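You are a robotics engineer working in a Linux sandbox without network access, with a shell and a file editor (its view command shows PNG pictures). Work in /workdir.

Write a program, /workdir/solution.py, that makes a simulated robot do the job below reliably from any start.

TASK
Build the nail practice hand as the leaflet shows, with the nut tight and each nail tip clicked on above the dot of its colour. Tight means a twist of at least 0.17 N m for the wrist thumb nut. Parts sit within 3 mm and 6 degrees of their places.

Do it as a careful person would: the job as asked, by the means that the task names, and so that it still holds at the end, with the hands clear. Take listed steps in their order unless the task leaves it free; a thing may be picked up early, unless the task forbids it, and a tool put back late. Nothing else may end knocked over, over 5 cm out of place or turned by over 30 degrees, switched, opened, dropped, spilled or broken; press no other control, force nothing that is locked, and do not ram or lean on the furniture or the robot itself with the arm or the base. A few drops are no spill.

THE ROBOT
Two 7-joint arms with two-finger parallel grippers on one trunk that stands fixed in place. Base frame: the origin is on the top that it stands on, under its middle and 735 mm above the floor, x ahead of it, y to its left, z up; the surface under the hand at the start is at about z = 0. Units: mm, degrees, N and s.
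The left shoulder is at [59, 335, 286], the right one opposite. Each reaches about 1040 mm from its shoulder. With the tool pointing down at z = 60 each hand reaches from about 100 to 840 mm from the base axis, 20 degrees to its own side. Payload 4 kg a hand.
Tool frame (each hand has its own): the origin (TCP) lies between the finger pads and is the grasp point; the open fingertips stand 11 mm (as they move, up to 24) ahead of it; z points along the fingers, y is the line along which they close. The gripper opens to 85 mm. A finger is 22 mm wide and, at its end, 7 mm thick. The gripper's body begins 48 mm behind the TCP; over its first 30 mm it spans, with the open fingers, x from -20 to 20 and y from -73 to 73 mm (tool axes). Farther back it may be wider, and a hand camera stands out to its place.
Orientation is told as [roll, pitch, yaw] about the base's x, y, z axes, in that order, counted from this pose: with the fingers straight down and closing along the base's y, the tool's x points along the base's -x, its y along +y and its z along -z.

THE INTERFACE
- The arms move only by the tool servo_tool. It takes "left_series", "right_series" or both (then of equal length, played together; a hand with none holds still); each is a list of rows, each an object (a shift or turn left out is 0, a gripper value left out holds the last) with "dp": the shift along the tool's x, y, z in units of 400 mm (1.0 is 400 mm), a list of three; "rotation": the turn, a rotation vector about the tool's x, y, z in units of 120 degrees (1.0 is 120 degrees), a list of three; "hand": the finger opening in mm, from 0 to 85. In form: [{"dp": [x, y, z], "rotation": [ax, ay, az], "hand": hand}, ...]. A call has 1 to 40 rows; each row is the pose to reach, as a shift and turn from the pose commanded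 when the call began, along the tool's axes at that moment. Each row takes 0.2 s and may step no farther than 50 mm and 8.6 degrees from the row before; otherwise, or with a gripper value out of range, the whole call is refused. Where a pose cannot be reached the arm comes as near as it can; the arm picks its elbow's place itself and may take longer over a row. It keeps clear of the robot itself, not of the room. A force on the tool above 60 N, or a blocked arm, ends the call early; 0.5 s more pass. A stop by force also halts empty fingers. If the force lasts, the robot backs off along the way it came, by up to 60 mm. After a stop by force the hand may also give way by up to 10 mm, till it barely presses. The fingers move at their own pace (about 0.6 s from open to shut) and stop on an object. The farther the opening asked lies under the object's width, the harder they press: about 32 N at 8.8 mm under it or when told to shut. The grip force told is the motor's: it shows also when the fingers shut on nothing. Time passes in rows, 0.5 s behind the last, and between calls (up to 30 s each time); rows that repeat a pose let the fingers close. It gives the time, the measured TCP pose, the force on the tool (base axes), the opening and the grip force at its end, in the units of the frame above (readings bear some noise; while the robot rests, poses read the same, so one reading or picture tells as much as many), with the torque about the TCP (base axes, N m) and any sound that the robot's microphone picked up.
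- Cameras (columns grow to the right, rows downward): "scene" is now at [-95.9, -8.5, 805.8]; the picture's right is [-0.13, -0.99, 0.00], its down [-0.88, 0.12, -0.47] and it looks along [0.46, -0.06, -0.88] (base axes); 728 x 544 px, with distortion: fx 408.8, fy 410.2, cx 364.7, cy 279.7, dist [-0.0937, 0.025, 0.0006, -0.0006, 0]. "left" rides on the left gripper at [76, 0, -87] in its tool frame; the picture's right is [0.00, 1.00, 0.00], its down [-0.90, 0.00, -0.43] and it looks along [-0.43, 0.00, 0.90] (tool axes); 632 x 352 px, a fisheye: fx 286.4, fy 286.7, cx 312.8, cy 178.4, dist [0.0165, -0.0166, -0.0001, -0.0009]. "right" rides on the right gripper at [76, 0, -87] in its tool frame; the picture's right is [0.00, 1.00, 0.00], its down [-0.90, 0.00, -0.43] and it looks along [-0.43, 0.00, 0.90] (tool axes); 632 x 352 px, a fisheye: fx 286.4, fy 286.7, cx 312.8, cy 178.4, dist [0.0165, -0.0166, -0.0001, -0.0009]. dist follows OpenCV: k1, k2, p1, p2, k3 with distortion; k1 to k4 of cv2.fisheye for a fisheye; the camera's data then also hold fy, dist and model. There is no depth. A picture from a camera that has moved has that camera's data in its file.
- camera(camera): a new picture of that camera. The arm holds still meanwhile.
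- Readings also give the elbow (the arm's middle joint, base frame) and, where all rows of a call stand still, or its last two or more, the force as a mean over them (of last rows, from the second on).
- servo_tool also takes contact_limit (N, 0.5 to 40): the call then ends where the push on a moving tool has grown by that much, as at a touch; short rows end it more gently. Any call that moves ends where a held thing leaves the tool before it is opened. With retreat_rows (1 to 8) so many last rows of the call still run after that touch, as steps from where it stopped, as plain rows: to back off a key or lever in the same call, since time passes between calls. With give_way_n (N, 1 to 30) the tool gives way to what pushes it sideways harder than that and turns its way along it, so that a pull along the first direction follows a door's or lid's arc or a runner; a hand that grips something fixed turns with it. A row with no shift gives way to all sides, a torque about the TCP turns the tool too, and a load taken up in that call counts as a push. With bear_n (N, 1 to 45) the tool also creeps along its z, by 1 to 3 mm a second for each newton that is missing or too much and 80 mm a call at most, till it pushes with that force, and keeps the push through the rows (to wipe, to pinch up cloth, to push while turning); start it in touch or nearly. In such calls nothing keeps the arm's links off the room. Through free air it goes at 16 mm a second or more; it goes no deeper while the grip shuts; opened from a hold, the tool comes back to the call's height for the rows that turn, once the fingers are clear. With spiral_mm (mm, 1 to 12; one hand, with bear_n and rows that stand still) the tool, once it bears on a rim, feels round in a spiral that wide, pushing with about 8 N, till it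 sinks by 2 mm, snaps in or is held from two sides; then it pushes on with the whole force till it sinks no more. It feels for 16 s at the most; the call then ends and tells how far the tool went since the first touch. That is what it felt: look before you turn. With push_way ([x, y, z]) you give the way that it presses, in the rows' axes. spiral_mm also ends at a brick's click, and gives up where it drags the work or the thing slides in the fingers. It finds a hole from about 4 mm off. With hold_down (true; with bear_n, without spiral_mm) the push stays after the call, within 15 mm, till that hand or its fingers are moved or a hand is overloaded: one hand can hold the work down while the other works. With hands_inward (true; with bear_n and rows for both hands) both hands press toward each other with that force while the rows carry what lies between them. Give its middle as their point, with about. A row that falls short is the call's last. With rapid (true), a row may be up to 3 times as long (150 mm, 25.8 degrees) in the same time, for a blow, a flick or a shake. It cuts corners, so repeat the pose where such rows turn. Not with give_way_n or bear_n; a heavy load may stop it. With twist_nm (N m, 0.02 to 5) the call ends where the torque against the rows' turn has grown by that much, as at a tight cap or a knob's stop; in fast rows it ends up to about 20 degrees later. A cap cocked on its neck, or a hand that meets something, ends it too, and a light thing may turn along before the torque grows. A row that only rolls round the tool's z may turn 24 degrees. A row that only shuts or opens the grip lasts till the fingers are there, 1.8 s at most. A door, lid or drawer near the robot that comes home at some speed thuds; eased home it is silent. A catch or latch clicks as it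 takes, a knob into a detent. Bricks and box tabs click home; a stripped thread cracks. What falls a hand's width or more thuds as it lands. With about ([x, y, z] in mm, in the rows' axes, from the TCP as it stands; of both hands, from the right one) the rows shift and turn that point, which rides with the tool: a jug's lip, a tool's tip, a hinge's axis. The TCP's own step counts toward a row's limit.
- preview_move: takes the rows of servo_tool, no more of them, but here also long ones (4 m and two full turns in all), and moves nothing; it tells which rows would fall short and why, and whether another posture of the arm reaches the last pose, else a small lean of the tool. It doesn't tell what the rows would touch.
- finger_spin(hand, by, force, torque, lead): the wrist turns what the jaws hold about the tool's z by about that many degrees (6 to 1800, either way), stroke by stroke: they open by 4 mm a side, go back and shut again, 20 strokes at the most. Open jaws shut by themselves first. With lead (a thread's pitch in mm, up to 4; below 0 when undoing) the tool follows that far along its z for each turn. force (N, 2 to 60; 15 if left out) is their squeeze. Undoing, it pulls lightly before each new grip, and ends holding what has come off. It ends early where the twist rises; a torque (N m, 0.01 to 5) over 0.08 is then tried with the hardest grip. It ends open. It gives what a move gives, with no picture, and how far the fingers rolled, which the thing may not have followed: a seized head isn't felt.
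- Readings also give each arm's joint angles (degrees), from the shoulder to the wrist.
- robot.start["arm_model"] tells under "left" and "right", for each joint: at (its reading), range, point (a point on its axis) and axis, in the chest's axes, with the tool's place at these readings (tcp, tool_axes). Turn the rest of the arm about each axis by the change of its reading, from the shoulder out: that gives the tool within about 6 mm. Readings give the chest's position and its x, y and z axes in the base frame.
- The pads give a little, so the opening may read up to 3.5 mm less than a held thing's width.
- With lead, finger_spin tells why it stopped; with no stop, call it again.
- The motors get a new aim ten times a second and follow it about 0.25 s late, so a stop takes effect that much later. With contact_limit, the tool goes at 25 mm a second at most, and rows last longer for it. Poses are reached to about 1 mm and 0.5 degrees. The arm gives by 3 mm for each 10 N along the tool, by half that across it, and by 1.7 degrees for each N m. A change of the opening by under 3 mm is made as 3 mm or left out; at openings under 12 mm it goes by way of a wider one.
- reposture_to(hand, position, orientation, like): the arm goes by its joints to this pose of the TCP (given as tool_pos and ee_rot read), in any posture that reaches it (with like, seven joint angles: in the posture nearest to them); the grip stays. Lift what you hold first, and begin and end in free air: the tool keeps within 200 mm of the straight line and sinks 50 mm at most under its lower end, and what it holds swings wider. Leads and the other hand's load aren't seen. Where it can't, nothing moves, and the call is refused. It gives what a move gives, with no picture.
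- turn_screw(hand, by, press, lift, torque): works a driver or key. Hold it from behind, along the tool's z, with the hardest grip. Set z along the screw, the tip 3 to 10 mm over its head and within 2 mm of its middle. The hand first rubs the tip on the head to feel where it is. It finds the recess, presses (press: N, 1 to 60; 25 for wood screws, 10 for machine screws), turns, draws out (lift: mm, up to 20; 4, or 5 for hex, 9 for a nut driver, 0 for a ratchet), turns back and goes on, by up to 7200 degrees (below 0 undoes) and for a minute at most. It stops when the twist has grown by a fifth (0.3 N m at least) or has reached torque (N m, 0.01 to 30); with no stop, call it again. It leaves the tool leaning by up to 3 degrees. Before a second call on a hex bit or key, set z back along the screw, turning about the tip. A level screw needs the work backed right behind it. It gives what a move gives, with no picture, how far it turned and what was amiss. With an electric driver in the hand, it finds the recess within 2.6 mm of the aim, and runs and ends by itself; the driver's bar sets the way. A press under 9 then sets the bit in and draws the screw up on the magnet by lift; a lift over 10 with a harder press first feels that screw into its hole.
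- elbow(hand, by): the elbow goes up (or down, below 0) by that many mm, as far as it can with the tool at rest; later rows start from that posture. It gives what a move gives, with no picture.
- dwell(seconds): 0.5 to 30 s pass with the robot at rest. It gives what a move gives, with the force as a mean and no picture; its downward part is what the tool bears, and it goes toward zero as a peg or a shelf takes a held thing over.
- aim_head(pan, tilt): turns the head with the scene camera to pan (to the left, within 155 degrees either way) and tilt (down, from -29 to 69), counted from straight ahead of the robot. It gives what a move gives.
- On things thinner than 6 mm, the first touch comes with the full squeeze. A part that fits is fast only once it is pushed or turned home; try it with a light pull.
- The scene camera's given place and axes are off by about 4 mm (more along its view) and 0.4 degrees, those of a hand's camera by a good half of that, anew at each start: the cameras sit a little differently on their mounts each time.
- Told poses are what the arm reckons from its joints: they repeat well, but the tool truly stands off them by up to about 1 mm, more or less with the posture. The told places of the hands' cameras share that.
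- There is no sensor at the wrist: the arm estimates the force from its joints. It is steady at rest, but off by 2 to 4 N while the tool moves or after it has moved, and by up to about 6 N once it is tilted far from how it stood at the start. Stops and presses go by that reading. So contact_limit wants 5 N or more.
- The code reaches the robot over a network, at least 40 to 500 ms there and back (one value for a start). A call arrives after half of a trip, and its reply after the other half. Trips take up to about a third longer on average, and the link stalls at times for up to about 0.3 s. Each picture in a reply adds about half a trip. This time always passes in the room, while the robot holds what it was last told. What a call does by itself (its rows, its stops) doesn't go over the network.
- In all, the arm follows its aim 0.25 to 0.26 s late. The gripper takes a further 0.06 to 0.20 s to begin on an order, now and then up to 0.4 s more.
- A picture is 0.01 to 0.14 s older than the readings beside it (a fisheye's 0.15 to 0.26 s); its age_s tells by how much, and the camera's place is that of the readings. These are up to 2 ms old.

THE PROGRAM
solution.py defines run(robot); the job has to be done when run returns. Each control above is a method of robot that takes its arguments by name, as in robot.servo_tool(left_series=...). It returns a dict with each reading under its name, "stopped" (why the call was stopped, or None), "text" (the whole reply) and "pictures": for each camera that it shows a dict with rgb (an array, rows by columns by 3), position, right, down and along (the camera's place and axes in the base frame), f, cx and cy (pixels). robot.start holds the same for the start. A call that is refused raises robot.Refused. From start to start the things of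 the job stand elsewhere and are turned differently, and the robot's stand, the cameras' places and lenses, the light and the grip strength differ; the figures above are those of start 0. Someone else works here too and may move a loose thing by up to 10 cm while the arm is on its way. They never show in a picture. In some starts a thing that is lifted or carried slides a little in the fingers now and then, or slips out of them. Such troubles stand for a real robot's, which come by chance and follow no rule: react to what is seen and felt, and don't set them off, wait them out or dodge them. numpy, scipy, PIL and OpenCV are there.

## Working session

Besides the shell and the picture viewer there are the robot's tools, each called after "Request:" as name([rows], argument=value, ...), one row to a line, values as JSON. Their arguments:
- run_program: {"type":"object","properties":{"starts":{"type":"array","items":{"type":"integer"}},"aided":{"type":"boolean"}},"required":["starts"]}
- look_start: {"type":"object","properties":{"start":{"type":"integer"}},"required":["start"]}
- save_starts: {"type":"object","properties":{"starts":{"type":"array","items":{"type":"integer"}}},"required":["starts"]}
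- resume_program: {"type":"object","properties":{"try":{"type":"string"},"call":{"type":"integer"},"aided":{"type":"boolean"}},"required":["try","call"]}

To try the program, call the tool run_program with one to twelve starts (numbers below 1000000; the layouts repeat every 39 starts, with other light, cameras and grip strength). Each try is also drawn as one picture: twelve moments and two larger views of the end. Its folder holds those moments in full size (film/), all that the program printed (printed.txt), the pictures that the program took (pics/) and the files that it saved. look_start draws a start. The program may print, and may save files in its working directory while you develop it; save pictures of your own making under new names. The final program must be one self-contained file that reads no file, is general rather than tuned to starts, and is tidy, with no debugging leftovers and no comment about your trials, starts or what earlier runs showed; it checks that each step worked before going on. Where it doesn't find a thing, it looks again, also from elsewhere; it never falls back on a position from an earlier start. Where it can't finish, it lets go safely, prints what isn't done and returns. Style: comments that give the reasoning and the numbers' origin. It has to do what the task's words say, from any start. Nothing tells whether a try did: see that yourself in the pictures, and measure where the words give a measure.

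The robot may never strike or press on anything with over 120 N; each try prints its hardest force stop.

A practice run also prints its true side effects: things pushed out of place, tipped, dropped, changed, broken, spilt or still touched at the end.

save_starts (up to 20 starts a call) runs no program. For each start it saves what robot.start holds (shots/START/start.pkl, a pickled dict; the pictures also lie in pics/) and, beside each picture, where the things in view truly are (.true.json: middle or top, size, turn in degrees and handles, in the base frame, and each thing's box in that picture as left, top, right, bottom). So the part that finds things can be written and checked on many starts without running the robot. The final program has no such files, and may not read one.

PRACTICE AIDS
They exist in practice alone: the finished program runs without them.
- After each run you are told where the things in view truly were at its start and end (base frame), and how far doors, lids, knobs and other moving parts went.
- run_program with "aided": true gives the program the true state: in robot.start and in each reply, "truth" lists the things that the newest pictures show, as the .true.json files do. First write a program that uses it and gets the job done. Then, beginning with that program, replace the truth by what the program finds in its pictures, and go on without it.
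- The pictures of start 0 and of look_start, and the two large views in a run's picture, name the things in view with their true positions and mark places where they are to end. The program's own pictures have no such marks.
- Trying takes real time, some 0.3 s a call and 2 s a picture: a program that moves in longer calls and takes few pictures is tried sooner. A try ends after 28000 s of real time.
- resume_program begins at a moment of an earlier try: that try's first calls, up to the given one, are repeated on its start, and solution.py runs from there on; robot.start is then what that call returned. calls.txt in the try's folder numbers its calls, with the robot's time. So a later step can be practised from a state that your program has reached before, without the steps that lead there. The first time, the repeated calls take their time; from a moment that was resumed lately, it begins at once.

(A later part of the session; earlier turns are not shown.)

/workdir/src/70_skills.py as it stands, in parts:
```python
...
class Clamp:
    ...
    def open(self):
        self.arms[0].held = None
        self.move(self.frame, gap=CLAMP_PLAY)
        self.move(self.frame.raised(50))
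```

```bash
cd /workdir; sed -n 89,125p runs/026_start5/printed.txt | cut -c1-230; ls runs/026_start5/pics | awk -F_ '$1>=222 && $1<=250' | grep png | tr '\n' ' '; echo; ls runs/026_start1/pics | awk -F_ '$1>=80 && $1<=110' | grep png | tr '\n' ' '; ls runs/026_start1/pics | head -5; ls runs/026_start1
```

```text
== finger 190
-- mount finger [('right', [-177.0, 0.0])] None 190
  stock [('finger', [394.0, 22.0], 0.95), ('long finger', [410.0, -95.0], 0.91)] dropped []
  located finger [394.   22.    4.6] yaw 93.1 tilt 0.0 0.95 1.00 0.28 T[393, 21] z4 yaw 93 tilt 0
  at grip [ 0.5 -0.1  0.2  0.1  0.2  0.2] [ 0.1 -0.3  2. ]
  gripped 17.7 28.4 [ 0.   0.1  0.  -0.  -0.  -0.1] 0.96
  rest [291.5 207.4  -0.2] yaw -83.8 tilt 0.0 0.93 0.45 T[292, 207] z0 yaw -84 tilt 0
  base palm [0.3 0.7 0.3 0.  0.  0.4] 0.77 0.33 T[337, 223] z14 yaw -84 tilt 0 [336.7 224.7  14.1] yaw -83.4 tilt 0.0
  in hand [-1.7 -0.5 -0.3] [-0.   0.   0.2] 0.76 0.79 0.41 [254.4 236.6  70.1] yaw -93.0 tilt 0.1 T[255, 236] z67 yaw -93 tilt 0
  in hand [-1.7 -0.5 -1.4] [-0.6  0.5  0.2] 0.87 0.79 0.28 [254.3 236.7  69. ] yaw -93.0 tilt 0.7 T[255, 236] z67 yaw -93 tilt 0
  [217] servo_tool stopped in row 6 (right hand): the force on the tool changed by as much as was asked; the commanded pose now lies on the row's line, as far along as the tool got
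  down 3.0 [ 0.   0.3  3.   0.2 -0.1 -0.1] [-1.5 -0.6 -0.1] [ 0.4 -0.1  0. ]
  rest [291.8 207.6   0.1] yaw -83.9 tilt 0.0 0.94 0.47 T[292, 207] z0 yaw -84 tilt 0
  base palm [-0.2  0.4  0.3 -0.   0.   0.1] 0.78 0.32 T[337, 223] z14 yaw -84 tilt 0 [336.6 224.5  14.4] yaw -83.8 tilt 0.0
  in hand [-0.5 -0.  -0.2] [-0.1  1.  -0. ] 0.88 0.79 0.32 [252.9 236.9  70.2] yaw -93.0 tilt 1.0 T[253, 237] z67 yaw -93 tilt 0
  in hand [ 0.2 -0.1 -1.4] [-0.4  0.3 -0. ] 0.89 0.79 0.28 [252.2 237.   68.9] yaw -93.0 tilt 0.6 T[253, 237] z67 yaw -93 tilt 0
  [226] servo_tool stopped in row 6 (right hand): the force on the tool changed by as much as was asked; the commanded pose now lies on the row's line, as far along as the tool got
  down 2.8 [ 0.3  0.6  2.8  0.1 -0.3  0.1] [-1.   0.4  1.4] [ 0.2 -0.   0.1]
  [228] servo_tool stopped in row 4 (right hand): the held thing left the tool; the commanded pose is now the measured one
Trying again: the finger has slipped out of the jaws.
survey 0.93 {'rest': ('[292.6 213.9   0.1] yaw -83.8 tilt 0.0', np.float64(0.74)), 'green tray': ('[385.9 526.   -0. ] yaw 94.0 tilt 0.0', np.float64(0.76)), 'grey tray': ('[375.8 -87.4  -0.1] yaw 90.7 tilt 0.0', np.float64(0.97))
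  rest [291.2 206.2   0.2] yaw -84.0 tilt 0.0 0.78 0.80 T[292, 207] z0 yaw -84 tilt 0
  rest [291.3 206.2   0.1] yaw -84.1 tilt 0.0 0.72 0.67 T[292, 207] z0 yaw -84 tilt 0
  sits finger [-0.2  1.3  0.1 -0.   0.  -0.7] 0.08 1.00 T[263, 176] z26 yaw -63 tilt 0 wanted [252.7 236.2  26.1] yaw -93.2 tilt 0.0 False
search ['finger'] 250 [210. 240.   0.] 758
  stock [('pink tip', [311.0, -8.0], 0.88)] dropped []
search ['finger'] 250 [210. 360.   0.] 697
  stock [] dropped []
search ['finger'] 250 [ 60. 180.   0.] 664
  stock [] dropped []
search ['finger'] 250 [360. 150.   0.] 647
  stock [('purple tip', [305.0, -98.0], 0.94), ('long finger', [408.0, -98.0], 0.93), ('pink tip', [310.0, -7.0], 0.88)] dropped []
search ['finger'] 250 [150. 300.   0.] 593
  stock [] dropped []
search ['finger'] 250 [330. 390.   0.] 586
  stock [('nut', [247.0, 557.0], 0.89)] dropped []
search ['finger'] 250 [120.  30.   0.] 534
224_left.png 235_right.png 239_right.png 243_right.png 249_right.png 
082_left.png 087_left.png 091_left.png 096_left.png 099_left.png 104_left.png 000_left.json
000_left.png
000_right.json
000_right.png
000_scene.json
calls.txt
film
film.png
log.pkl
pics
printed.txt
solution.py
```

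```bash
cd /workdir; cat src/30_find.py src/55_look.py
```

```text
# --------------------------------------------------------------------------
# Finding things in a picture without knowing where they are
# --------------------------------------------------------------------------
WORK_AREA = np.array([450.0, 100.0, 0.0]), 1400.0  # middle and side of a square that holds all the arms reach
VIEW_RANGE = 400.0  # from here a hand camera shows a nail tip 10 pixels wide


def balanced(view):
    """The view's colours with the light's cast taken out: the table top is grey."""
    rgb = view.rgb[view.shown]
    level = rgb.mean(1, keepdims=True)
    grey = (np.ptp(rgb, axis=1) < 0.16 * level[:, 0]) & (level[:, 0] > 90) & (level[:, 0] < 248)
    return view.rgb / (np.median(rgb[grey] / level[grey], 0) if grey.sum() > 200 else 1.0)


def hue_and_chroma(rgb):
    red, green, blue = np.moveaxis(np.asarray(rgb, float), -1, 0)
    a, b = red - (green + blue) / 2, 0.866 * (green - blue)
    return np.degrees(np.arctan2(b, a)) % 360, np.hypot(a, b)


def find_slabs(view, size, inside):
    """Poses of rectangles that have an edge along their sides and `inside` true within; likeliest first."""
    shade = view.blurred(np.log(view.rgb + 20), 1.5)
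    middle, scores = (np.array(view.shown.shape) - 1) / 2, []
    width, length = np.round(np.array(size) / view.step).astype(int)
    for yaw in range(0, 180, 4):
        spin = cv2.getRotationMatrix2D(tuple(middle), yaw, 1.0)
        turned, filled, shown = (cv2.warpAffine(np.float32(image), spin, view.shown.shape, borderMode=border)
                                 for image, border in ((shade, cv2.BORDER_REPLICATE), (inside, 0), (view.shown, 0)))
        sides = []
        for axis, span, window in ((1, width, (3, int(0.85 * length))), (0, length, (int(0.85 * width), 3))):
            # A tenth in brightness from cell to cell is a full edge; what is hidden counts as a third of one.
            edge = np.minimum(np.abs(np.gradient(turned, axis=axis)).max(2) / 0.1, 1)
            edge = cv2.blur(ndimage.maximum_filter1d(edge, 3, axis) * shown + 0.3 * (1 - shown), window)
            sides += [np.roll(edge, span // 2, axis), np.roll(edge, -(span // 2), axis)]
        box = int(0.9 * width), int(0.9 * length)
        score = np.prod(sides, 0) ** 0.25 * cv2.blur(filled * shown, box) / np.maximum(cv2.blur(shown, box), 0.6)
        scores.append(cv2.warpAffine(score, spin, view.shown.shape, flags=cv2.WARP_INVERSE_MAP + cv2.INTER_LINEAR))
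    scores = np.nan_to_num(scores)
    peaks = np.argwhere((scores == ndimage.maximum_filter(scores, (9, 11, 11), mode="wrap")) & (scores > 0.2))
    return [flat(*view.place((column, row))[:2], 0, 4.0 * turn)
            for turn, row, column in peaks[np.argsort(-scores[tuple(peaks.T)])[:8]]]


def level_spread(shift, height=0.5, turn=5.0):
    """For `fit`: a thing that lies level."""
    return [shift, shift, height, 0.05, 0.05, turn]


def best_of(fits):
    return max(fits, key=lambda found: found.match * found.seen ** 0.3, default=Fit(flat(0, 0, 0)))


def fit_near(pictures, solids, guess):
    """Fit a slab whose place is known to 20 mm only, as from the scene camera."""
    rough = best_of(fit(pictures, solids, guess.shifted((x, y, 0)), level_spread(8, turn=2), reach=8)
                    for x in (0, -12, 12) for y in (0, -12, 12))
    return fit(pictures, solids, levelled(rough.pose, 0), level_spread(4, 1.0, 2), reach=4)


def find_rest(picture, solids):
    """The rest is the dark slab; its dots, and what is built on it, tell which way round it lies."""
    view = TopView(picture, WORK_AREA[0] + 10 * UP, WORK_AREA[1], 3.0)
    level, rgb = view.rgb.mean(2), balanced(view)
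    dark = (level < 0.8 * np.percentile(level[view.shown], 75)) & (hue_and_chroma(rgb)[1] < 30)
    return best_of(fit([picture], solids, slab * flat(0, 0, 0, turn), level_spread(6), reach=9)
                   for slab in find_slabs(view, REST_SIZE, dark + 0.8 * is_skin(rgb)) for turn in (0, 180))


def find_trays(picture, rest):
    """Fits of the green and the grey tray, for their floors and rims matter to the jaws."""
    view = TopView(picture, WORK_AREA[0] + 6 * UP, WORK_AREA[1], 3.0)
    level, (hue, chroma) = view.rgb.mean(2), hue_and_chroma(balanced(view))
    free = outside(rest, REST_SIZE, view.place(np.indices(hue.shape).T)) > 0
    insides = {"green tray": (chroma > 12) & (hue > 70) & (hue < 160),
               "grey tray": (chroma < 12) & (level > 60) & (level < 200) & free}
    return {kind: best_of(fit([picture], SHAPES[kind], slab, level_spread(5), reach=8)
                          for slab in find_slabs(view, TRAY_SIZE, inside)[:3]) for kind, inside in insides.items()}


def find_leaflet(picture):
    """(likeness, pose): the print is laid over the picture for every place and turn."""
    shades = np.array([[int(digit) for digit in row] for row in LEAFLET_PRINT.split()], float)
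    shades = (shades - shades.mean()) / shades.std()
    heights = 240.0 - 20.0 * np.arange(len(shades))
    views = [TopView(picture, WORK_AREA[0] + z * UP, WORK_AREA[1] + 400, 5.0) for z in heights]
    layers = [view.blurred(view.rgb.mean(2), 7.0) for view in views]
    best = (0.0, None)
    margin, count = 56, len(layers[0])  # the print reaches 280 mm from its middle at the most
    for yaw in range(0, 360, 4):
        product = total = squares = 0.0
        for row, layer, z in zip(shades, layers, heights):
            for shade, x in zip(row, range(-200, 201, 20)):
                a, b, _ = np.round(turn_z(yaw) @ (x, LEAFLET_FOOT + LEAFLET_SLOPE * z, 0) / 5.0).astype(int) + margin
                patch = layer[b:b + count - 2 * margin:2, a:a + count - 2 * margin:2]
                product, total, squares = product + shade * patch, total + patch, squares + patch ** 2
        likeness = product / shades.size / np.sqrt(squares / shades.size - (total / shades.size) ** 2 + 50)
        row, column = np.unravel_index(likeness.argmax(), likeness.shape)
        if likeness[row, column] > best[0]:
            best = likeness[row, column], flat(*views[0].place(2 * np.array([column, row]) + margin)[:2], 0, yaw)
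    return best


def is_skin(rgb):
    hue, chroma = hue_and_chroma(rgb)
    return (chroma > 20) & (hue > 8) & (hue < 66)


def colour_gaps(rgb):
    """How unlike each nail colour it is; under 1 is within what that colour can look like."""
    hue, chroma = hue_and_chroma(rgb)
    gaps = {f"{name} tip": max(abs(wrap(hue - middle)) / spread, 20 / (chroma + 1))
            for name, (middle, spread) in HUES.items()}
    cream = np.linalg.norm(chroma * toward(hue) - 12 * toward(35))
    return {**gaps, "white tip": max(cream / 24, 170 / (max(rgb) + 1))}


def tip_colour(picture, pose):
    """The more colourful half of a tip's top, which leaves out the glints; grey ground tells the light's cast."""
    ring = circle(0, 0, 1, 1, 16)
    top = picture.colours(picture.pixels(pose.out([ring * (6 * r, 10.5 * r, 6.5) for r in (0.25, 0.5, 0.7, 0.85)])))
    ground = np.median(picture.colours(picture.pixels(pose.out([ring * (15, 20, 0)])))[0], 0) + 1
    chroma = hue_and_chroma(top)[1]
    cast = ground / ground.mean() if np.ptp(ground) < 0.17 * ground.mean() else 1.0
    return top[chroma >= np.median(chroma)].mean(0) / cast ** 0.5  # only by half, as an overexposed top has lost it


def shows_socket(picture, kind, pose):
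    """Whether a tip lies on its dome: then a patch of the socket's size is darker than its rim all round."""
    rim = np.array([(a * x, b * y, 0) for x, y in ((1, 0), (1, 0.6), (0.5, 1)) for a in (1, -1) for b in (1, -1)])
    spots = np.array([[(x, y, 8.0)] for x in np.arange(-1, 1.1, 0.5) for y in np.arange(-7, 7.1, 0.5)])
    inner, outer = (picture.colours(picture.pixels(pose.out(spots + rim * size))).mean(-1) + 1
                    for size in ((1.9, 3.2, 0), (3.7, 5.2, 0)))
    # A white socket is the faintest, at about 0.92; the glints on a coloured dome can feign 0.96.
    return (inner / outer).max(1).min() < (0.96 if kind == "white tip" else 0.88)


def spots_of(view, image, inner, outer, clear, yaws=(0,), among=True):
    """(cell, turn) of the best spots where the image is higher on the ring `inner` than on `outer`, all round.

    Steps beyond `clear` count little more, so a faint thing scores and a strong edge on one side doesn't.
    """
    margin, count = 24, len(image)
    image = np.pad(image, margin, "edge")

    def shifted(ring, yaw):
        shifts = np.int32(np.round(ring @ turn_z(yaw).T / view.step)) + margin
        return [image[y:y + count, x:x + count] for x, y, _ in shifts]

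    def score_at(yaw):
        steps = (a - b for a, b in zip(shifted(inner, yaw), shifted(outer, yaw)))
        return sum(step / (np.abs(step) + clear) for step in steps) / len(inner)

    scores = np.array([view.blurred(score_at(yaw), 1.2) for yaw in yaws])
    score = scores.max(0) * (view.shown & among)
    cells = np.argwhere((score > 0.38) & (score == ndimage.maximum_filter(score, int(20 / view.step))))
    return [(cell, yaws[scores[:, cell[0], cell[1]].argmax()]) for cell in cells[np.argsort(-score[tuple(cells.T)])[:16]]]


def guess_by_holes(picture, view, at_height):
    """Palm, back and fingers: their holes are dark spots on skin, and show even where parts touch."""
    smooth, ring = view.blurred(view.rgb, 1.0), circle(0, 0, 0, 1, 12)
    holes = [cell for cell, _ in spots_of(view, -smooth[..., 0], 0.8 * ring, 6.0 * ring, 30,
                                          among=is_skin(view.blurred(view.rgb, 2.5)))]
    span = np.r_[PIN_HOLES[1] - PIN_HOLES[0], 0]
    # Counted from its ring, the first four of these lines lie within any finger, and the last two beside it.
    strips = np.array([np.linspace((x, -14, z), (x, -54, z), 16) for x, z in
                       ((-5, 2), (5, 2), (-4, 10), (4, 10), (-17, 6), (17, 6))])
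    for hole in holes:
        guesses = []
        for mate, (kind, top) in itertools.product(holes, (("palm", BLOCK_TOP), ("back", BACK_TOP))):
            first, second = at_height(hole, top), at_height(mate, top)
            if abs(np.linalg.norm(second - first) - np.linalg.norm(span)) < 4:
                guesses.append((kind, flat(*first, bearing(second - first) - bearing(span)) * flat(*-PIN_HOLES[0], 0)))
        poses = [flat(*at_height(hole, RING_TOP), yaw) for yaw in range(0, 360, 3)]
        skin = picture.colours(picture.pixels(np.array([pose.out(strips.reshape(-1, 3)) for pose in poses]))) @ SKIN
        skin = np.percentile(skin.reshape(len(poses), *strips.shape[:2]), 25, axis=2)
        along = poses[np.argmax(skin[:, :4].min(1) - 0.3 * skin[:, 4:].mean(1))]
        yield guesses + [(kind, along * flat(*-ring_of(kind))) for kind in FINGER_SIZES]


def guess_by_contrast(picture, view, at_height, kinds):
    """Nail tips are more colourful or brighter than what lies round them, and the nut is darker."""
    smooth, ring, yaws = view.blurred(view.rgb, 1.2), circle(0, 0, 0, 1, 12), range(0, 180, 20)
    inner, outer, chroma = ring * (4, 8.5, 0), ring * (10.5, 15.5, 0), np.float32(hue_and_chroma(smooth)[1])
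    for image, clear in ((chroma, 20), (smooth @ np.float32((0.6, 0.4, 0)), 4)):
        for cell, yaw in spots_of(view, image, inner, outer, clear, yaws):
            pose = flat(*at_height(cell, 6.0), yaw)
            gaps = colour_gaps(tip_colour(picture, pose))
            for kind in [kind for kind in sorted(gaps, key=gaps.get) if kind in kinds and gaps[kind] < 1.15][:1]:
                yield [(kind, pose), (kind, pose * HALF_TURN)]
    for cell, _ in spots_of(view, -smooth[..., 1], 8 * ring, 19 * ring, 30, among=chroma < 40):
        yield [("nut", flat(*at_height(cell, 8.0)))]


def merit(found):
    """Which of two fits to the same patch is the better: mirror images differ only in their scatter."""
    return found.match - found.scatter


def in_good_view(picture, points, within=VIEW_RANGE):
    """For each point, whether a hand camera's picture shows it well enough to find a part there."""
    rays = points - picture.camera.p
    distances = np.linalg.norm(rays, axis=1)
    return (picture.shows(points, margin=3) & picture.frames(picture.pixels(points), margin=6)
            & (distances < within) & (-rays[:, 2] > 0.5 * distances))


def fit_lying(pictures, kind, guess):
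    """Fit a part that lies level within some 6 mm of the guess."""
    reach = 3.5 + np.ptp(points_of(kind)[:, 1]) / 25
    rough = fit(pictures, SHAPES[kind], guess, level_spread(6, turn=12), reach=reach)
    return fit(pictures, SHAPES[kind], levelled(rough.pose, guess.p[2]), level_spread(3, 1.0), reach=3)


def least_match(kind, distance):
    """True fits score higher. Shadow hides some of a tall part's outline; any pale patch is a little like the white tip."""
    if kind == "white tip":
        return 0.66 if distance < 210 else 0.76
    return 0.65 if kind in ("palm", "back", "nut") else 0.75


def find_parts(picture, ground, kinds):
    """The parts of these kinds in a hand camera's picture; `ground` gives the height of what a point lies over."""
    eye = picture.camera.p
    view = TopView(picture, (*eye[:2], 12.0), 2 * min(VIEW_RANGE, 1.8 * eye[2]), 1.25)
    view.shown &= np.linalg.norm(view.place(np.indices(view.shown.shape).T) - eye, axis=2) < min(VIEW_RANGE, 2 * eye[2])

    def at_height(cell, height):
        """The point under a thing that shows in this cell and stands `height` over the ground."""
        place = view.place(cell[::-1])
        return eye + (place - eye) * (ground(place) + height - eye[2]) / (place[2] - eye[2]) - height * UP

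    def share_in_view(kind, pose):
        return in_good_view(picture, pose.out(footprint(kind))).mean()

    parts = []
    for guesses in itertools.chain(guess_by_holes(picture, view, at_height),
                                   guess_by_contrast(picture, view, at_height, kinds)):
        fits = [(kind, fit_lying([picture], kind, guess)) for kind, guess in guesses
                if kind in kinds and share_in_view(kind, guess) > 0.5]
        for kind, best in sorted(fits, key=lambda pair: -merit(pair[1]))[:1]:
            if best.match > least_match(kind, np.linalg.norm(best.pose.p - eye)) and share_in_view(kind, best.pose) > 0.85:
                doubt = colour_gaps(tip_colour(picture, best.pose))[kind] if kind in TIPS else 0
                parts.append(Part(kind, levelled(best.pose), best.match - 0.1 * doubt))
    return apart(sorted(parts, key=lambda part: -part.score))


def covers(part, point):
    """Whether the point lies within the part's outline, seen from above."""
    return ConvexHull(part.pose.out(footprint(part.kind))[:, :2]).equations.dot((*point[:2], 1)).max() < 2


def apart(parts):
    """Of sightings at one place, the first."""
    kept = []
    for part in parts:
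        if not any(covers(other, part.pose.p) or covers(part, other.pose.p) for other in kept):
            kept.append(part)
    return kept


# --------------------------------------------------------------------------
# Looking round: the head's camera finds the large things, the hands' cameras the parts
# --------------------------------------------------------------------------
HEAD_AIMS = [(25, 58), (-25, 58), (0, 45), (0, 66)]  # pan and tilt, where the first picture doesn't do


def scene_pictures(cell):
    yield Picture(cell.robot.camera(camera="scene")["pictures"]["scene"])
    if cell.rest is None:  # the arms hid other things when they stood at their start
        yield Picture(cell.robot.start["pictures"]["scene"])
    for pan, tilt in HEAD_AIMS:
        cell.call("aim_head", pan=pan, tilt=tilt)
        yield Picture(cell.robot.camera(camera="scene")["pictures"]["scene"])


def survey(cell):
    """Find leaflet, rest and trays, with the arms standing aside."""
    for arm in cell.arms:
        arm.park()
    built = [Solid(seat.pose.out(solid.points), solid.tint, solid.weight)
             for seat in cell.built if seat.kind not in TIPS for solid in SHAPES[seat.kind]]
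    leaflet, best = (0.0, None), {}
    for picture in scene_pictures(cell):
        leaflet = max(leaflet, find_leaflet(picture), key=lambda found: found[0])
        picture = picture.behind([(leaflet[1], SHAPES["leaflet"])] if leaflet[0] > 0.8 else [])
        rest = best_of([find_rest(picture, SHAPES["rest"] + built), *best.get("rest", [])])
        best = {kind: [best_of([found, *best.get(kind, [])])]
                for kind, found in {"rest": rest, **find_trays(picture, rest.pose)}.items()}
        print("survey", round(leaflet[0], 2), {k: (show(v[0].pose), round(v[0].match, 2)) for k, v in best.items()})  # DEV
        # Wrong finds score under 0.7 for the leaflet and about 0.5 for the others.
        if leaflet[0] > 0.8 and rest.match > 0.7 and all(found.match > 0.58 for found, in best.values()):
            break
    if leaflet[0] < 0.6 or min(found.match for found, in best.values()) < 0.45:
        raise Trouble("the leaflet, the rest or a tray is not to be seen")
    cell.leaflet, rough = leaflet[1], {kind: levelled(found.pose, 0) for kind, (found,) in best.items()}
    rest = rough.pop("rest")
    # This camera is good to 20 mm only, so what the hands' cameras have measured stands unless it has moved.
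    if cell.rest is None or differ(cell.rest, rest, 22, 5):
        cell.rest = rest
    known = {tray.kind: tray for tray in cell.trays if not differ(tray.pose, rough[tray.kind], 30, 180)}
    cell.trays = [known.get(kind, Part(kind, pose, score=0.0)) for kind, pose in rough.items()]
    cell.mark_bounds()


def calibrate(cell, arm):
    """Find how a hand camera sits: the rest has to come out at one place from all round. Gives the pictures."""
    outward, views = bearing(cell.rest.p - shoulder_of(arm.side)), []
    for turn in (-110, -40, 40, 110):
        headings = outward + turn + np.array([0, -15, 15])
        tool = cell.viewpoint(arm, cell.rest.out((0, -25, REST_TOP)), 215, headings)[1]
        if tool and cell.reach(arm, tool, WIDE_OPEN):
            views.append(cell.check_rest([cell.photo(arm)]))
    sets = [found.edges[0] for found in views if not differ(found.pose, cell.rest, 12, 2)]
    if len(views) < 2:  # out of this arm's reach, which then has little use for its camera
        return []
    if len(sets) < 2:
        raise Trouble("the rest has been moved")
    # The plate's edge is blurred by its shadow, so the dots count more.
    weights = np.concatenate([edges.weights * np.where(edges.pieces == 0, 0.3, 1) for edges in sets])

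    def rest_at(x):
        return cell.rest.nudged(np.r_[x[6:8], 0, 0, 0, x[8]])

    def misses(x):  # the mounts are off by about 2 mm and 0.2 degrees, and each posture by 0.4 mm
        found = []
        for edges, shift in zip(sets, x[9:].reshape(-1, 3)):
            edges.picture.remount(x[:6])
            found.append(edges.misses(rest_at(x).shifted(shift)))
        return np.r_[np.concatenate(found) * np.sqrt(weights) / 0.5, x[:3] / 2, x[3:6] / 0.2, x[9:] / 0.4]

    x = least_squares(misses, np.zeros(9 + 3 * len(sets)), loss="soft_l1", x_scale=0.1).x
    arm.mount, cell.rest = x[:6], rest_at(x)
    print("mount", arm.side, len(sets), x[:9].round(2))  # DEV
    return [edges.picture for edges in sets]


def read_dots(cell, pictures):
    """The kind of tip for each digit. Each colour is there once, which settles red against pink."""
    gaps = []
    for *_, dot in DIGITS:
        points = cell.rest.out(circle(*dot, REST_TOP, 1.8, 8))
        colours = [picture.colours(picture.pixels(points)[None])[0] for picture in pictures
                   if picture.behind([(cell.rest, SHAPES["rest"])]).shows(points, margin=0.5).all()]
        if not colours:
            raise Trouble("a dot on the rest is not to be seen")
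        gaps.append(colour_gaps(np.median(np.vstack(colours), 0)))
    print("dots", [{k: round(float(v), 1) for k, v in g.items() if v < 2} for g in gaps])  # DEV
    return min(itertools.permutations(TIPS), key=lambda kinds: sum(gap[kind] ** 2 for gap, kind in zip(gaps, kinds)))


def take_stock(cell, picture, but=None):
    """Bring the trays and the list of loose parts up to date with a hand camera's picture."""
    for tray in cell.trays:  # its score is how much of its outline the best view so far has matched
        if in_good_view(picture, tray.pose.out(footprint(tray.kind))).mean() > max(tray.score, 0.3):
            found = fit_near([picture], SHAPES[tray.kind], tray.pose)
            print("  tray", tray.kind, show(found.pose), f"{found.match:.2f} {found.seen:.2f}", tru("palm parts tray" if tray.kind[:4] == "gree" else "finger parts tray", tray.pose.p))  # DEV
            if found.match > 0.55 and found.match * found.seen > tray.score:
                tray.pose, tray.score = levelled(found.pose, 0), found.match * found.seen
    picture = picture.behind([(cell.rest, SHAPES["rest"][1:])]
                             + [(cell.rest * seat.pose, SHAPES[seat.kind]) for seat in cell.built])
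    seen = [part for part in find_parts(picture, cell.ground, cell.wanted()) if cell.beyond_bounds(part.pose.p) < 0
            and sum(mirage.kind == part.kind and not differ(mirage.pose, part.pose, 5, 180) for mirage in cell.mirages) < 2]
    others = [part for part in cell.loose if part is not but]
    # A part is gone where the picture would surely show it; where it is seen anew, the new sighting counts.
    unseen = [part for part in others if not in_good_view(picture, part.pose.out(footprint(part.kind)), 300).all()
              or fit([picture], SHAPES[part.kind], part.pose, level_spread(2, 1, 3)).match > least_match(part.kind, 0) - 0.1]
    cell.last_seen.update({part.kind: part.pose.p for part in others})
    cell.loose = apart([but] * (but is not None) + sorted(seen + unseen, key=lambda part: -part.score - 0.1 * (part in seen)))
    cell.mark_bounds()
    print("  stock", [(part.kind, part.pose.p[:2].round().tolist(), round(float(part.score), 2)) for part in seen], "dropped", [part.kind for part in others if not any(q.kind == part.kind for q in cell.loose)])  # DEV


def glance(cell, point, distance):
    """Take stock round a point. Gives the picture, or None if no arm gets a view."""
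    picture = cell.look_at(point, distance)
    if picture:
        take_stock(cell, picture)
    return picture


def search(cell, kinds, distances):
    """Look over the table until parts of all these kinds are known, from each distance in turn.

    It begins where a part was seen last, or else at the tray that it belongs in.
    """
    grid = np.array([(x, y, 0.0) for x in range(0, 1100, 30) for y in range(-600, 800, 30)])
    grid = grid[(cell.beyond_bounds(grid) < -40) & (SHAPES["leaflet"][0].distance(cell.leaflet.into(grid + UP)) > 10)
                & np.all([solid.distance(grid + UP) > 10 for solid in SHAPES["robot"]], 0)]
    for distance in distances:
        unseen = grid
        while len(unseen):
            missing = list(Counter(kinds) - Counter(part.kind for part in cell.loose))
            if not missing:
                return
            centre = cell.last_seen.get(missing[0], cell.trays[missing[0] not in (*LARGE, "nut")].pose.p)
            odds, spans = 1 / (1 + (np.linalg.norm(unseen - centre, axis=1) / 120) ** 4), cdist(unseen, unseen)
            best = np.argmax(np.maximum(1 - spans / (0.5 * distance), 0) @ odds)
            print("search", missing, distance, unseen[best], len(unseen))  # DEV
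            picture = glance(cell, unseen[best], distance)
            done = spans[best] < 0.2 * distance  # this much has had the best view that there is
            if picture:  # farther out a point counts as seen with room for a part round it
                room = circle(0, 0, 0, 15 + np.ptp(points_of(missing[0])[:, 1]) / 4, 4)
                done |= np.all([in_good_view(picture, unseen + shift, 1.35 * distance) for shift in room], 0)
            unseen = unseen[~done]
```

```bash
cd /workdir; python3 - <<'E'
from PIL import Image
def sheet(files,out,sc=1):
    ims=[Image.open(f).convert('RGB') for f in files]
    w,h=632,352
    S=Image.new('RGB',(2*w,h*((len(ims)+1)//2)))
    for k,i in enumerate(ims): S.paste(i.resize((w,h)),((k%2)*w,(k//2)*h))
    S.save(out)
import glob
print(sorted(glob.glob('runs/026_start23/pics/*.png'))[:60])
sheet(['runs/026_start5/pics/235_right.png','runs/026_start5/pics/239_right.png','runs/026_start5/pics/243_right.png','runs/026_start1/pics/096_left.png','runs/026_start1/pics/099_left.png','runs/026_start1/pics/104_left.png'],'tmp/s.png')
E
sed -n 17,27p runs/026_start23/printed.txt | cut -c1-330;sed -n 82,100p runs/026_start23/printed.txt | cut -c1-250; sed -n 130,140p runs/026_start23/printed.txt | cut -c1-250
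```

```text
['runs/026_start23/pics/000_left.png', 'runs/026_start23/pics/000_right.png', 'runs/026_start23/pics/000_scene.png', 'runs/026_start23/pics/011_scene.png', 'runs/026_start23/pics/020_left.png', 'runs/026_start23/pics/025_left.png', 'runs/026_start23/pics/029_left.png', 'runs/026_start23/pics/032_left.png', 'runs/026_start23/pics/047_right.png', 'runs/026_start23/pics/052_right.png', 'runs/026_start23/pics/057_right.png', 'runs/026_start23/pics/064_right.png', 'runs/026_start23/pics/072_right.png', 'runs/026_start23/pics/080_right.png', 'runs/026_start23/pics/083_right.png', 'runs/026_start23/pics/087_right.png', 'runs/026_start23/pics/092_right.png', 'runs/026_start23/pics/1002_right.png', 'runs/026_start23/pics/1006_right.png', 'runs/026_start23/pics/1011_right.png', 'runs/026_start23/pics/1022_left.png', 'runs/026_start23/pics/1026_left.png', 'runs/026_start23/pics/102_right.png', 'runs/026_start23/pics/1035_left.png', 'runs/026_start23/pics/1040_left.png', 'runs/026_start23/pics/1043_left.png', 'runs/026_start23/pics/1046_left.png', 'runs/026_start23/pics/1056_right.png', 'runs/026_start23/pics/1059_right.png', 'runs/026_start23/pics/1065_right.png', 'runs/026_start23/pics/1069_right.png', 'runs/026_start23/pics/1072_right.png', 'runs/026_start23/pics/107_right.png', 'runs/026_start23/pics/1083_right.png', 'runs/026_start23/pics/1086_right.png', 'runs/026_start23/pics/1089_right.png', 'runs/026_start23/pics/1098_right.png', 'runs/026_start23/pics/1102_right.png', 'runs/026_start23/pics/1105_right.png', 'runs/026_start23/pics/1111_right.png', 'runs/026_start23/pics/1116_right.png', 'runs/026_start23/pics/1121_right.png', 'runs/026_start23/pics/1133_right.png', 'runs/026_start23/pics/1138_right.png', 'runs/026_start23/pics/113_right.png', 'runs/026_start23/pics/1141_right.png',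 'runs/026_start23/pics/1149_right.png', 'runs/026_start23/pics/1158_left.png', 'runs/026_start23/pics/1161_left.png', 'runs/026_start23/pics/1167_left.png', 'runs/026_start23/pics/1171_left.png', 'runs/026_start23/pics/1174_left.png', 'runs/026_start23/pics/117_right.png', 'runs/026_start23/pics/1186_left.png', 'runs/026_start23/pics/1197_right.png', 'runs/026_start23/pics/1200_right.png', 'runs/026_start23/pics/1206_right.png', 'runs/026_start23/pics/1214_scene.png', 'runs/026_start23/pics/1218_right.png', 'runs/026_start23/pics/124_right.png']
== palm 52
  tray green tray [853.6  -7.1   0.2] yaw 163.2 tilt 0.0 0.92 0.84 T[855, -7] z0 yaw 163 tilt 0
  stock [('nut', [839.0, 70.0], 0.94), ('back', [920.0, -80.0], 0.94), ('palm', [781.0, -18.0], 0.84)] dropped []
  tray grey tray [263.8 -34.6  -4.6] yaw 0.1 tilt 0.0 0.95 0.80 T[265, -35] z0 yaw -180 tilt 0
  stock [('teal tip', [354.0, 35.0], 0.97), ('finger', [363.0, -60.0], 0.96), ('long finger', [264.0, -68.0], 0.95), ('red tip', [269.0, 54.0], 0.95), ('thumb', [215.0, -52.0], 0.93), ('little finger', [403.0, 114.0], 0.85)] dropped []
search ['finger', 'pink tip', 'purple tip', 'white tip'] 250 [270. -30.   0.] 712
  stock [('teal tip', [354.0, 35.0], 0.96), ('long finger', [264.0, -68.0], 0.95), ('red tip', [269.0, 54.0], 0.95), ('thumb', [215.0, -52.0], 0.91)] dropped []
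search ['finger', 'pink tip', 'purple tip', 'white tip'] 250 [390. -60.   0.] 646
  stock [('teal tip', [354.0, 35.0], 0.97), ('finger', [362.0, -61.0], 0.95), ('little finger', [402.0, 114.0], 0.92), ('thumb', [213.0, -52.0], 0.89), ('finger', [155.0, -90.0], 0.83), ('long finger', [263.0, -68.0], 0.82)] dropped []
search ['pink tip', 'purple tip', 'white tip'] 250 [ 150. -120.    0.] 611
  stock [('finger', [158.0, -89.0], 0.96), ('purple tip', [148.0, 133.0], 0.92), ('long finger', [265.0, -67.0], 0.91), ('pink tip', [158.0, 66.0], 0.9), ('thumb', [216.0, -51.0], 0.88), ('finger', [364.0, -60.0], 0.87), ('white tip', [117.0, 92.0], 0.72)] dropped []
== finger 178
search ['finger'] 250 [150. -90.   0.] 712
  tray grey tray [267.2 -33.1  -4.3] yaw -0.1 tilt 0.0 0.86 0.82 T[265, -35] z0 yaw 180 tilt 0
  stock [('teal tip', [355.0, 34.0], 0.94), ('purple tip', [149.0, 131.0], 0.88)] dropped ['long finger']
search ['finger'] 250 [ 150. -180.    0.] 651
  stock [('pink tip', [161.0, 65.0], 0.91)] dropped []
search ['finger'] 250 [240.   0.   0.] 621
  stock [('red tip', [270.0, 53.0], 0.91), ('purple tip', [149.0, 132.0], 0.89)] dropped ['white tip']
search ['finger'] 250 [ 150. -270.    0.] 573
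  stock [] dropped []
search ['finger'] 250 [ 60. -30.   0.] 554
  stock [('purple tip', [149.0, 131.0], 0.96), ('white tip', [119.0, 90.0], 0.76), ('pink tip', [160.0, 64.0], 0.73)] dropped []
search ['finger'] 250 [60. 90.  0.] 551
  stock [('purple tip', [148.0, 131.0], 0.89), ('pink tip', [160.0, 63.0], 0.83)] dropped ['white tip']
search ['finger'] 250 [ 270. -270.    0.] 535
  stock [] dropped []
search ['finger'] 250 [180. 180.   0.] 529
  stock [('red tip', [269.0, 53.0], 0.96), ('purple tip', [149.0, 131.0], 0.94), ('pink tip', [159.0, 65.0], 0.8), ('white tip', [117.0, 90.0], 0.79)] dropped []
search ['finger'] 250 [  60. -240.    0.] 499
search ['finger'] 250 [ 60. 240.   0.] 304
  stock [('white tip', [117.0, 90.0], 0.8)] dropped []
search ['finger'] 250 [ 510. -150.    0.] 301
  stock [('teal tip', [353.0, 34.0], 0.94), ('finger', [361.0, -61.0], 0.85), ('long finger', [262.0, -68.0], 0.82)] dropped []
-- mount finger [('left', [-89.0, 0.0])] None 276
  stock [('teal tip', [355.0, 36.0], 0.95), ('finger', [363.0, -60.0], 0.78)] dropped ['long finger']
  located finger [363.3 -59.9   4.9] yaw -180.0 tilt 0.0 0.54 1.00 0.49 T[363, -61] z4 yaw -180 tilt 0
Planning anew: the finger is not where it was.
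search ['finger'] 250 [360. -60.   0.] 712
  tray grey tray [263.5 -33.   -4.5] yaw -0.1 tilt 0.0 0.82 0.91 T[265, -35] z0 yaw 180 tilt 0
  stock [('teal tip', [356.0, 35.0], 0.96)] dropped []
```

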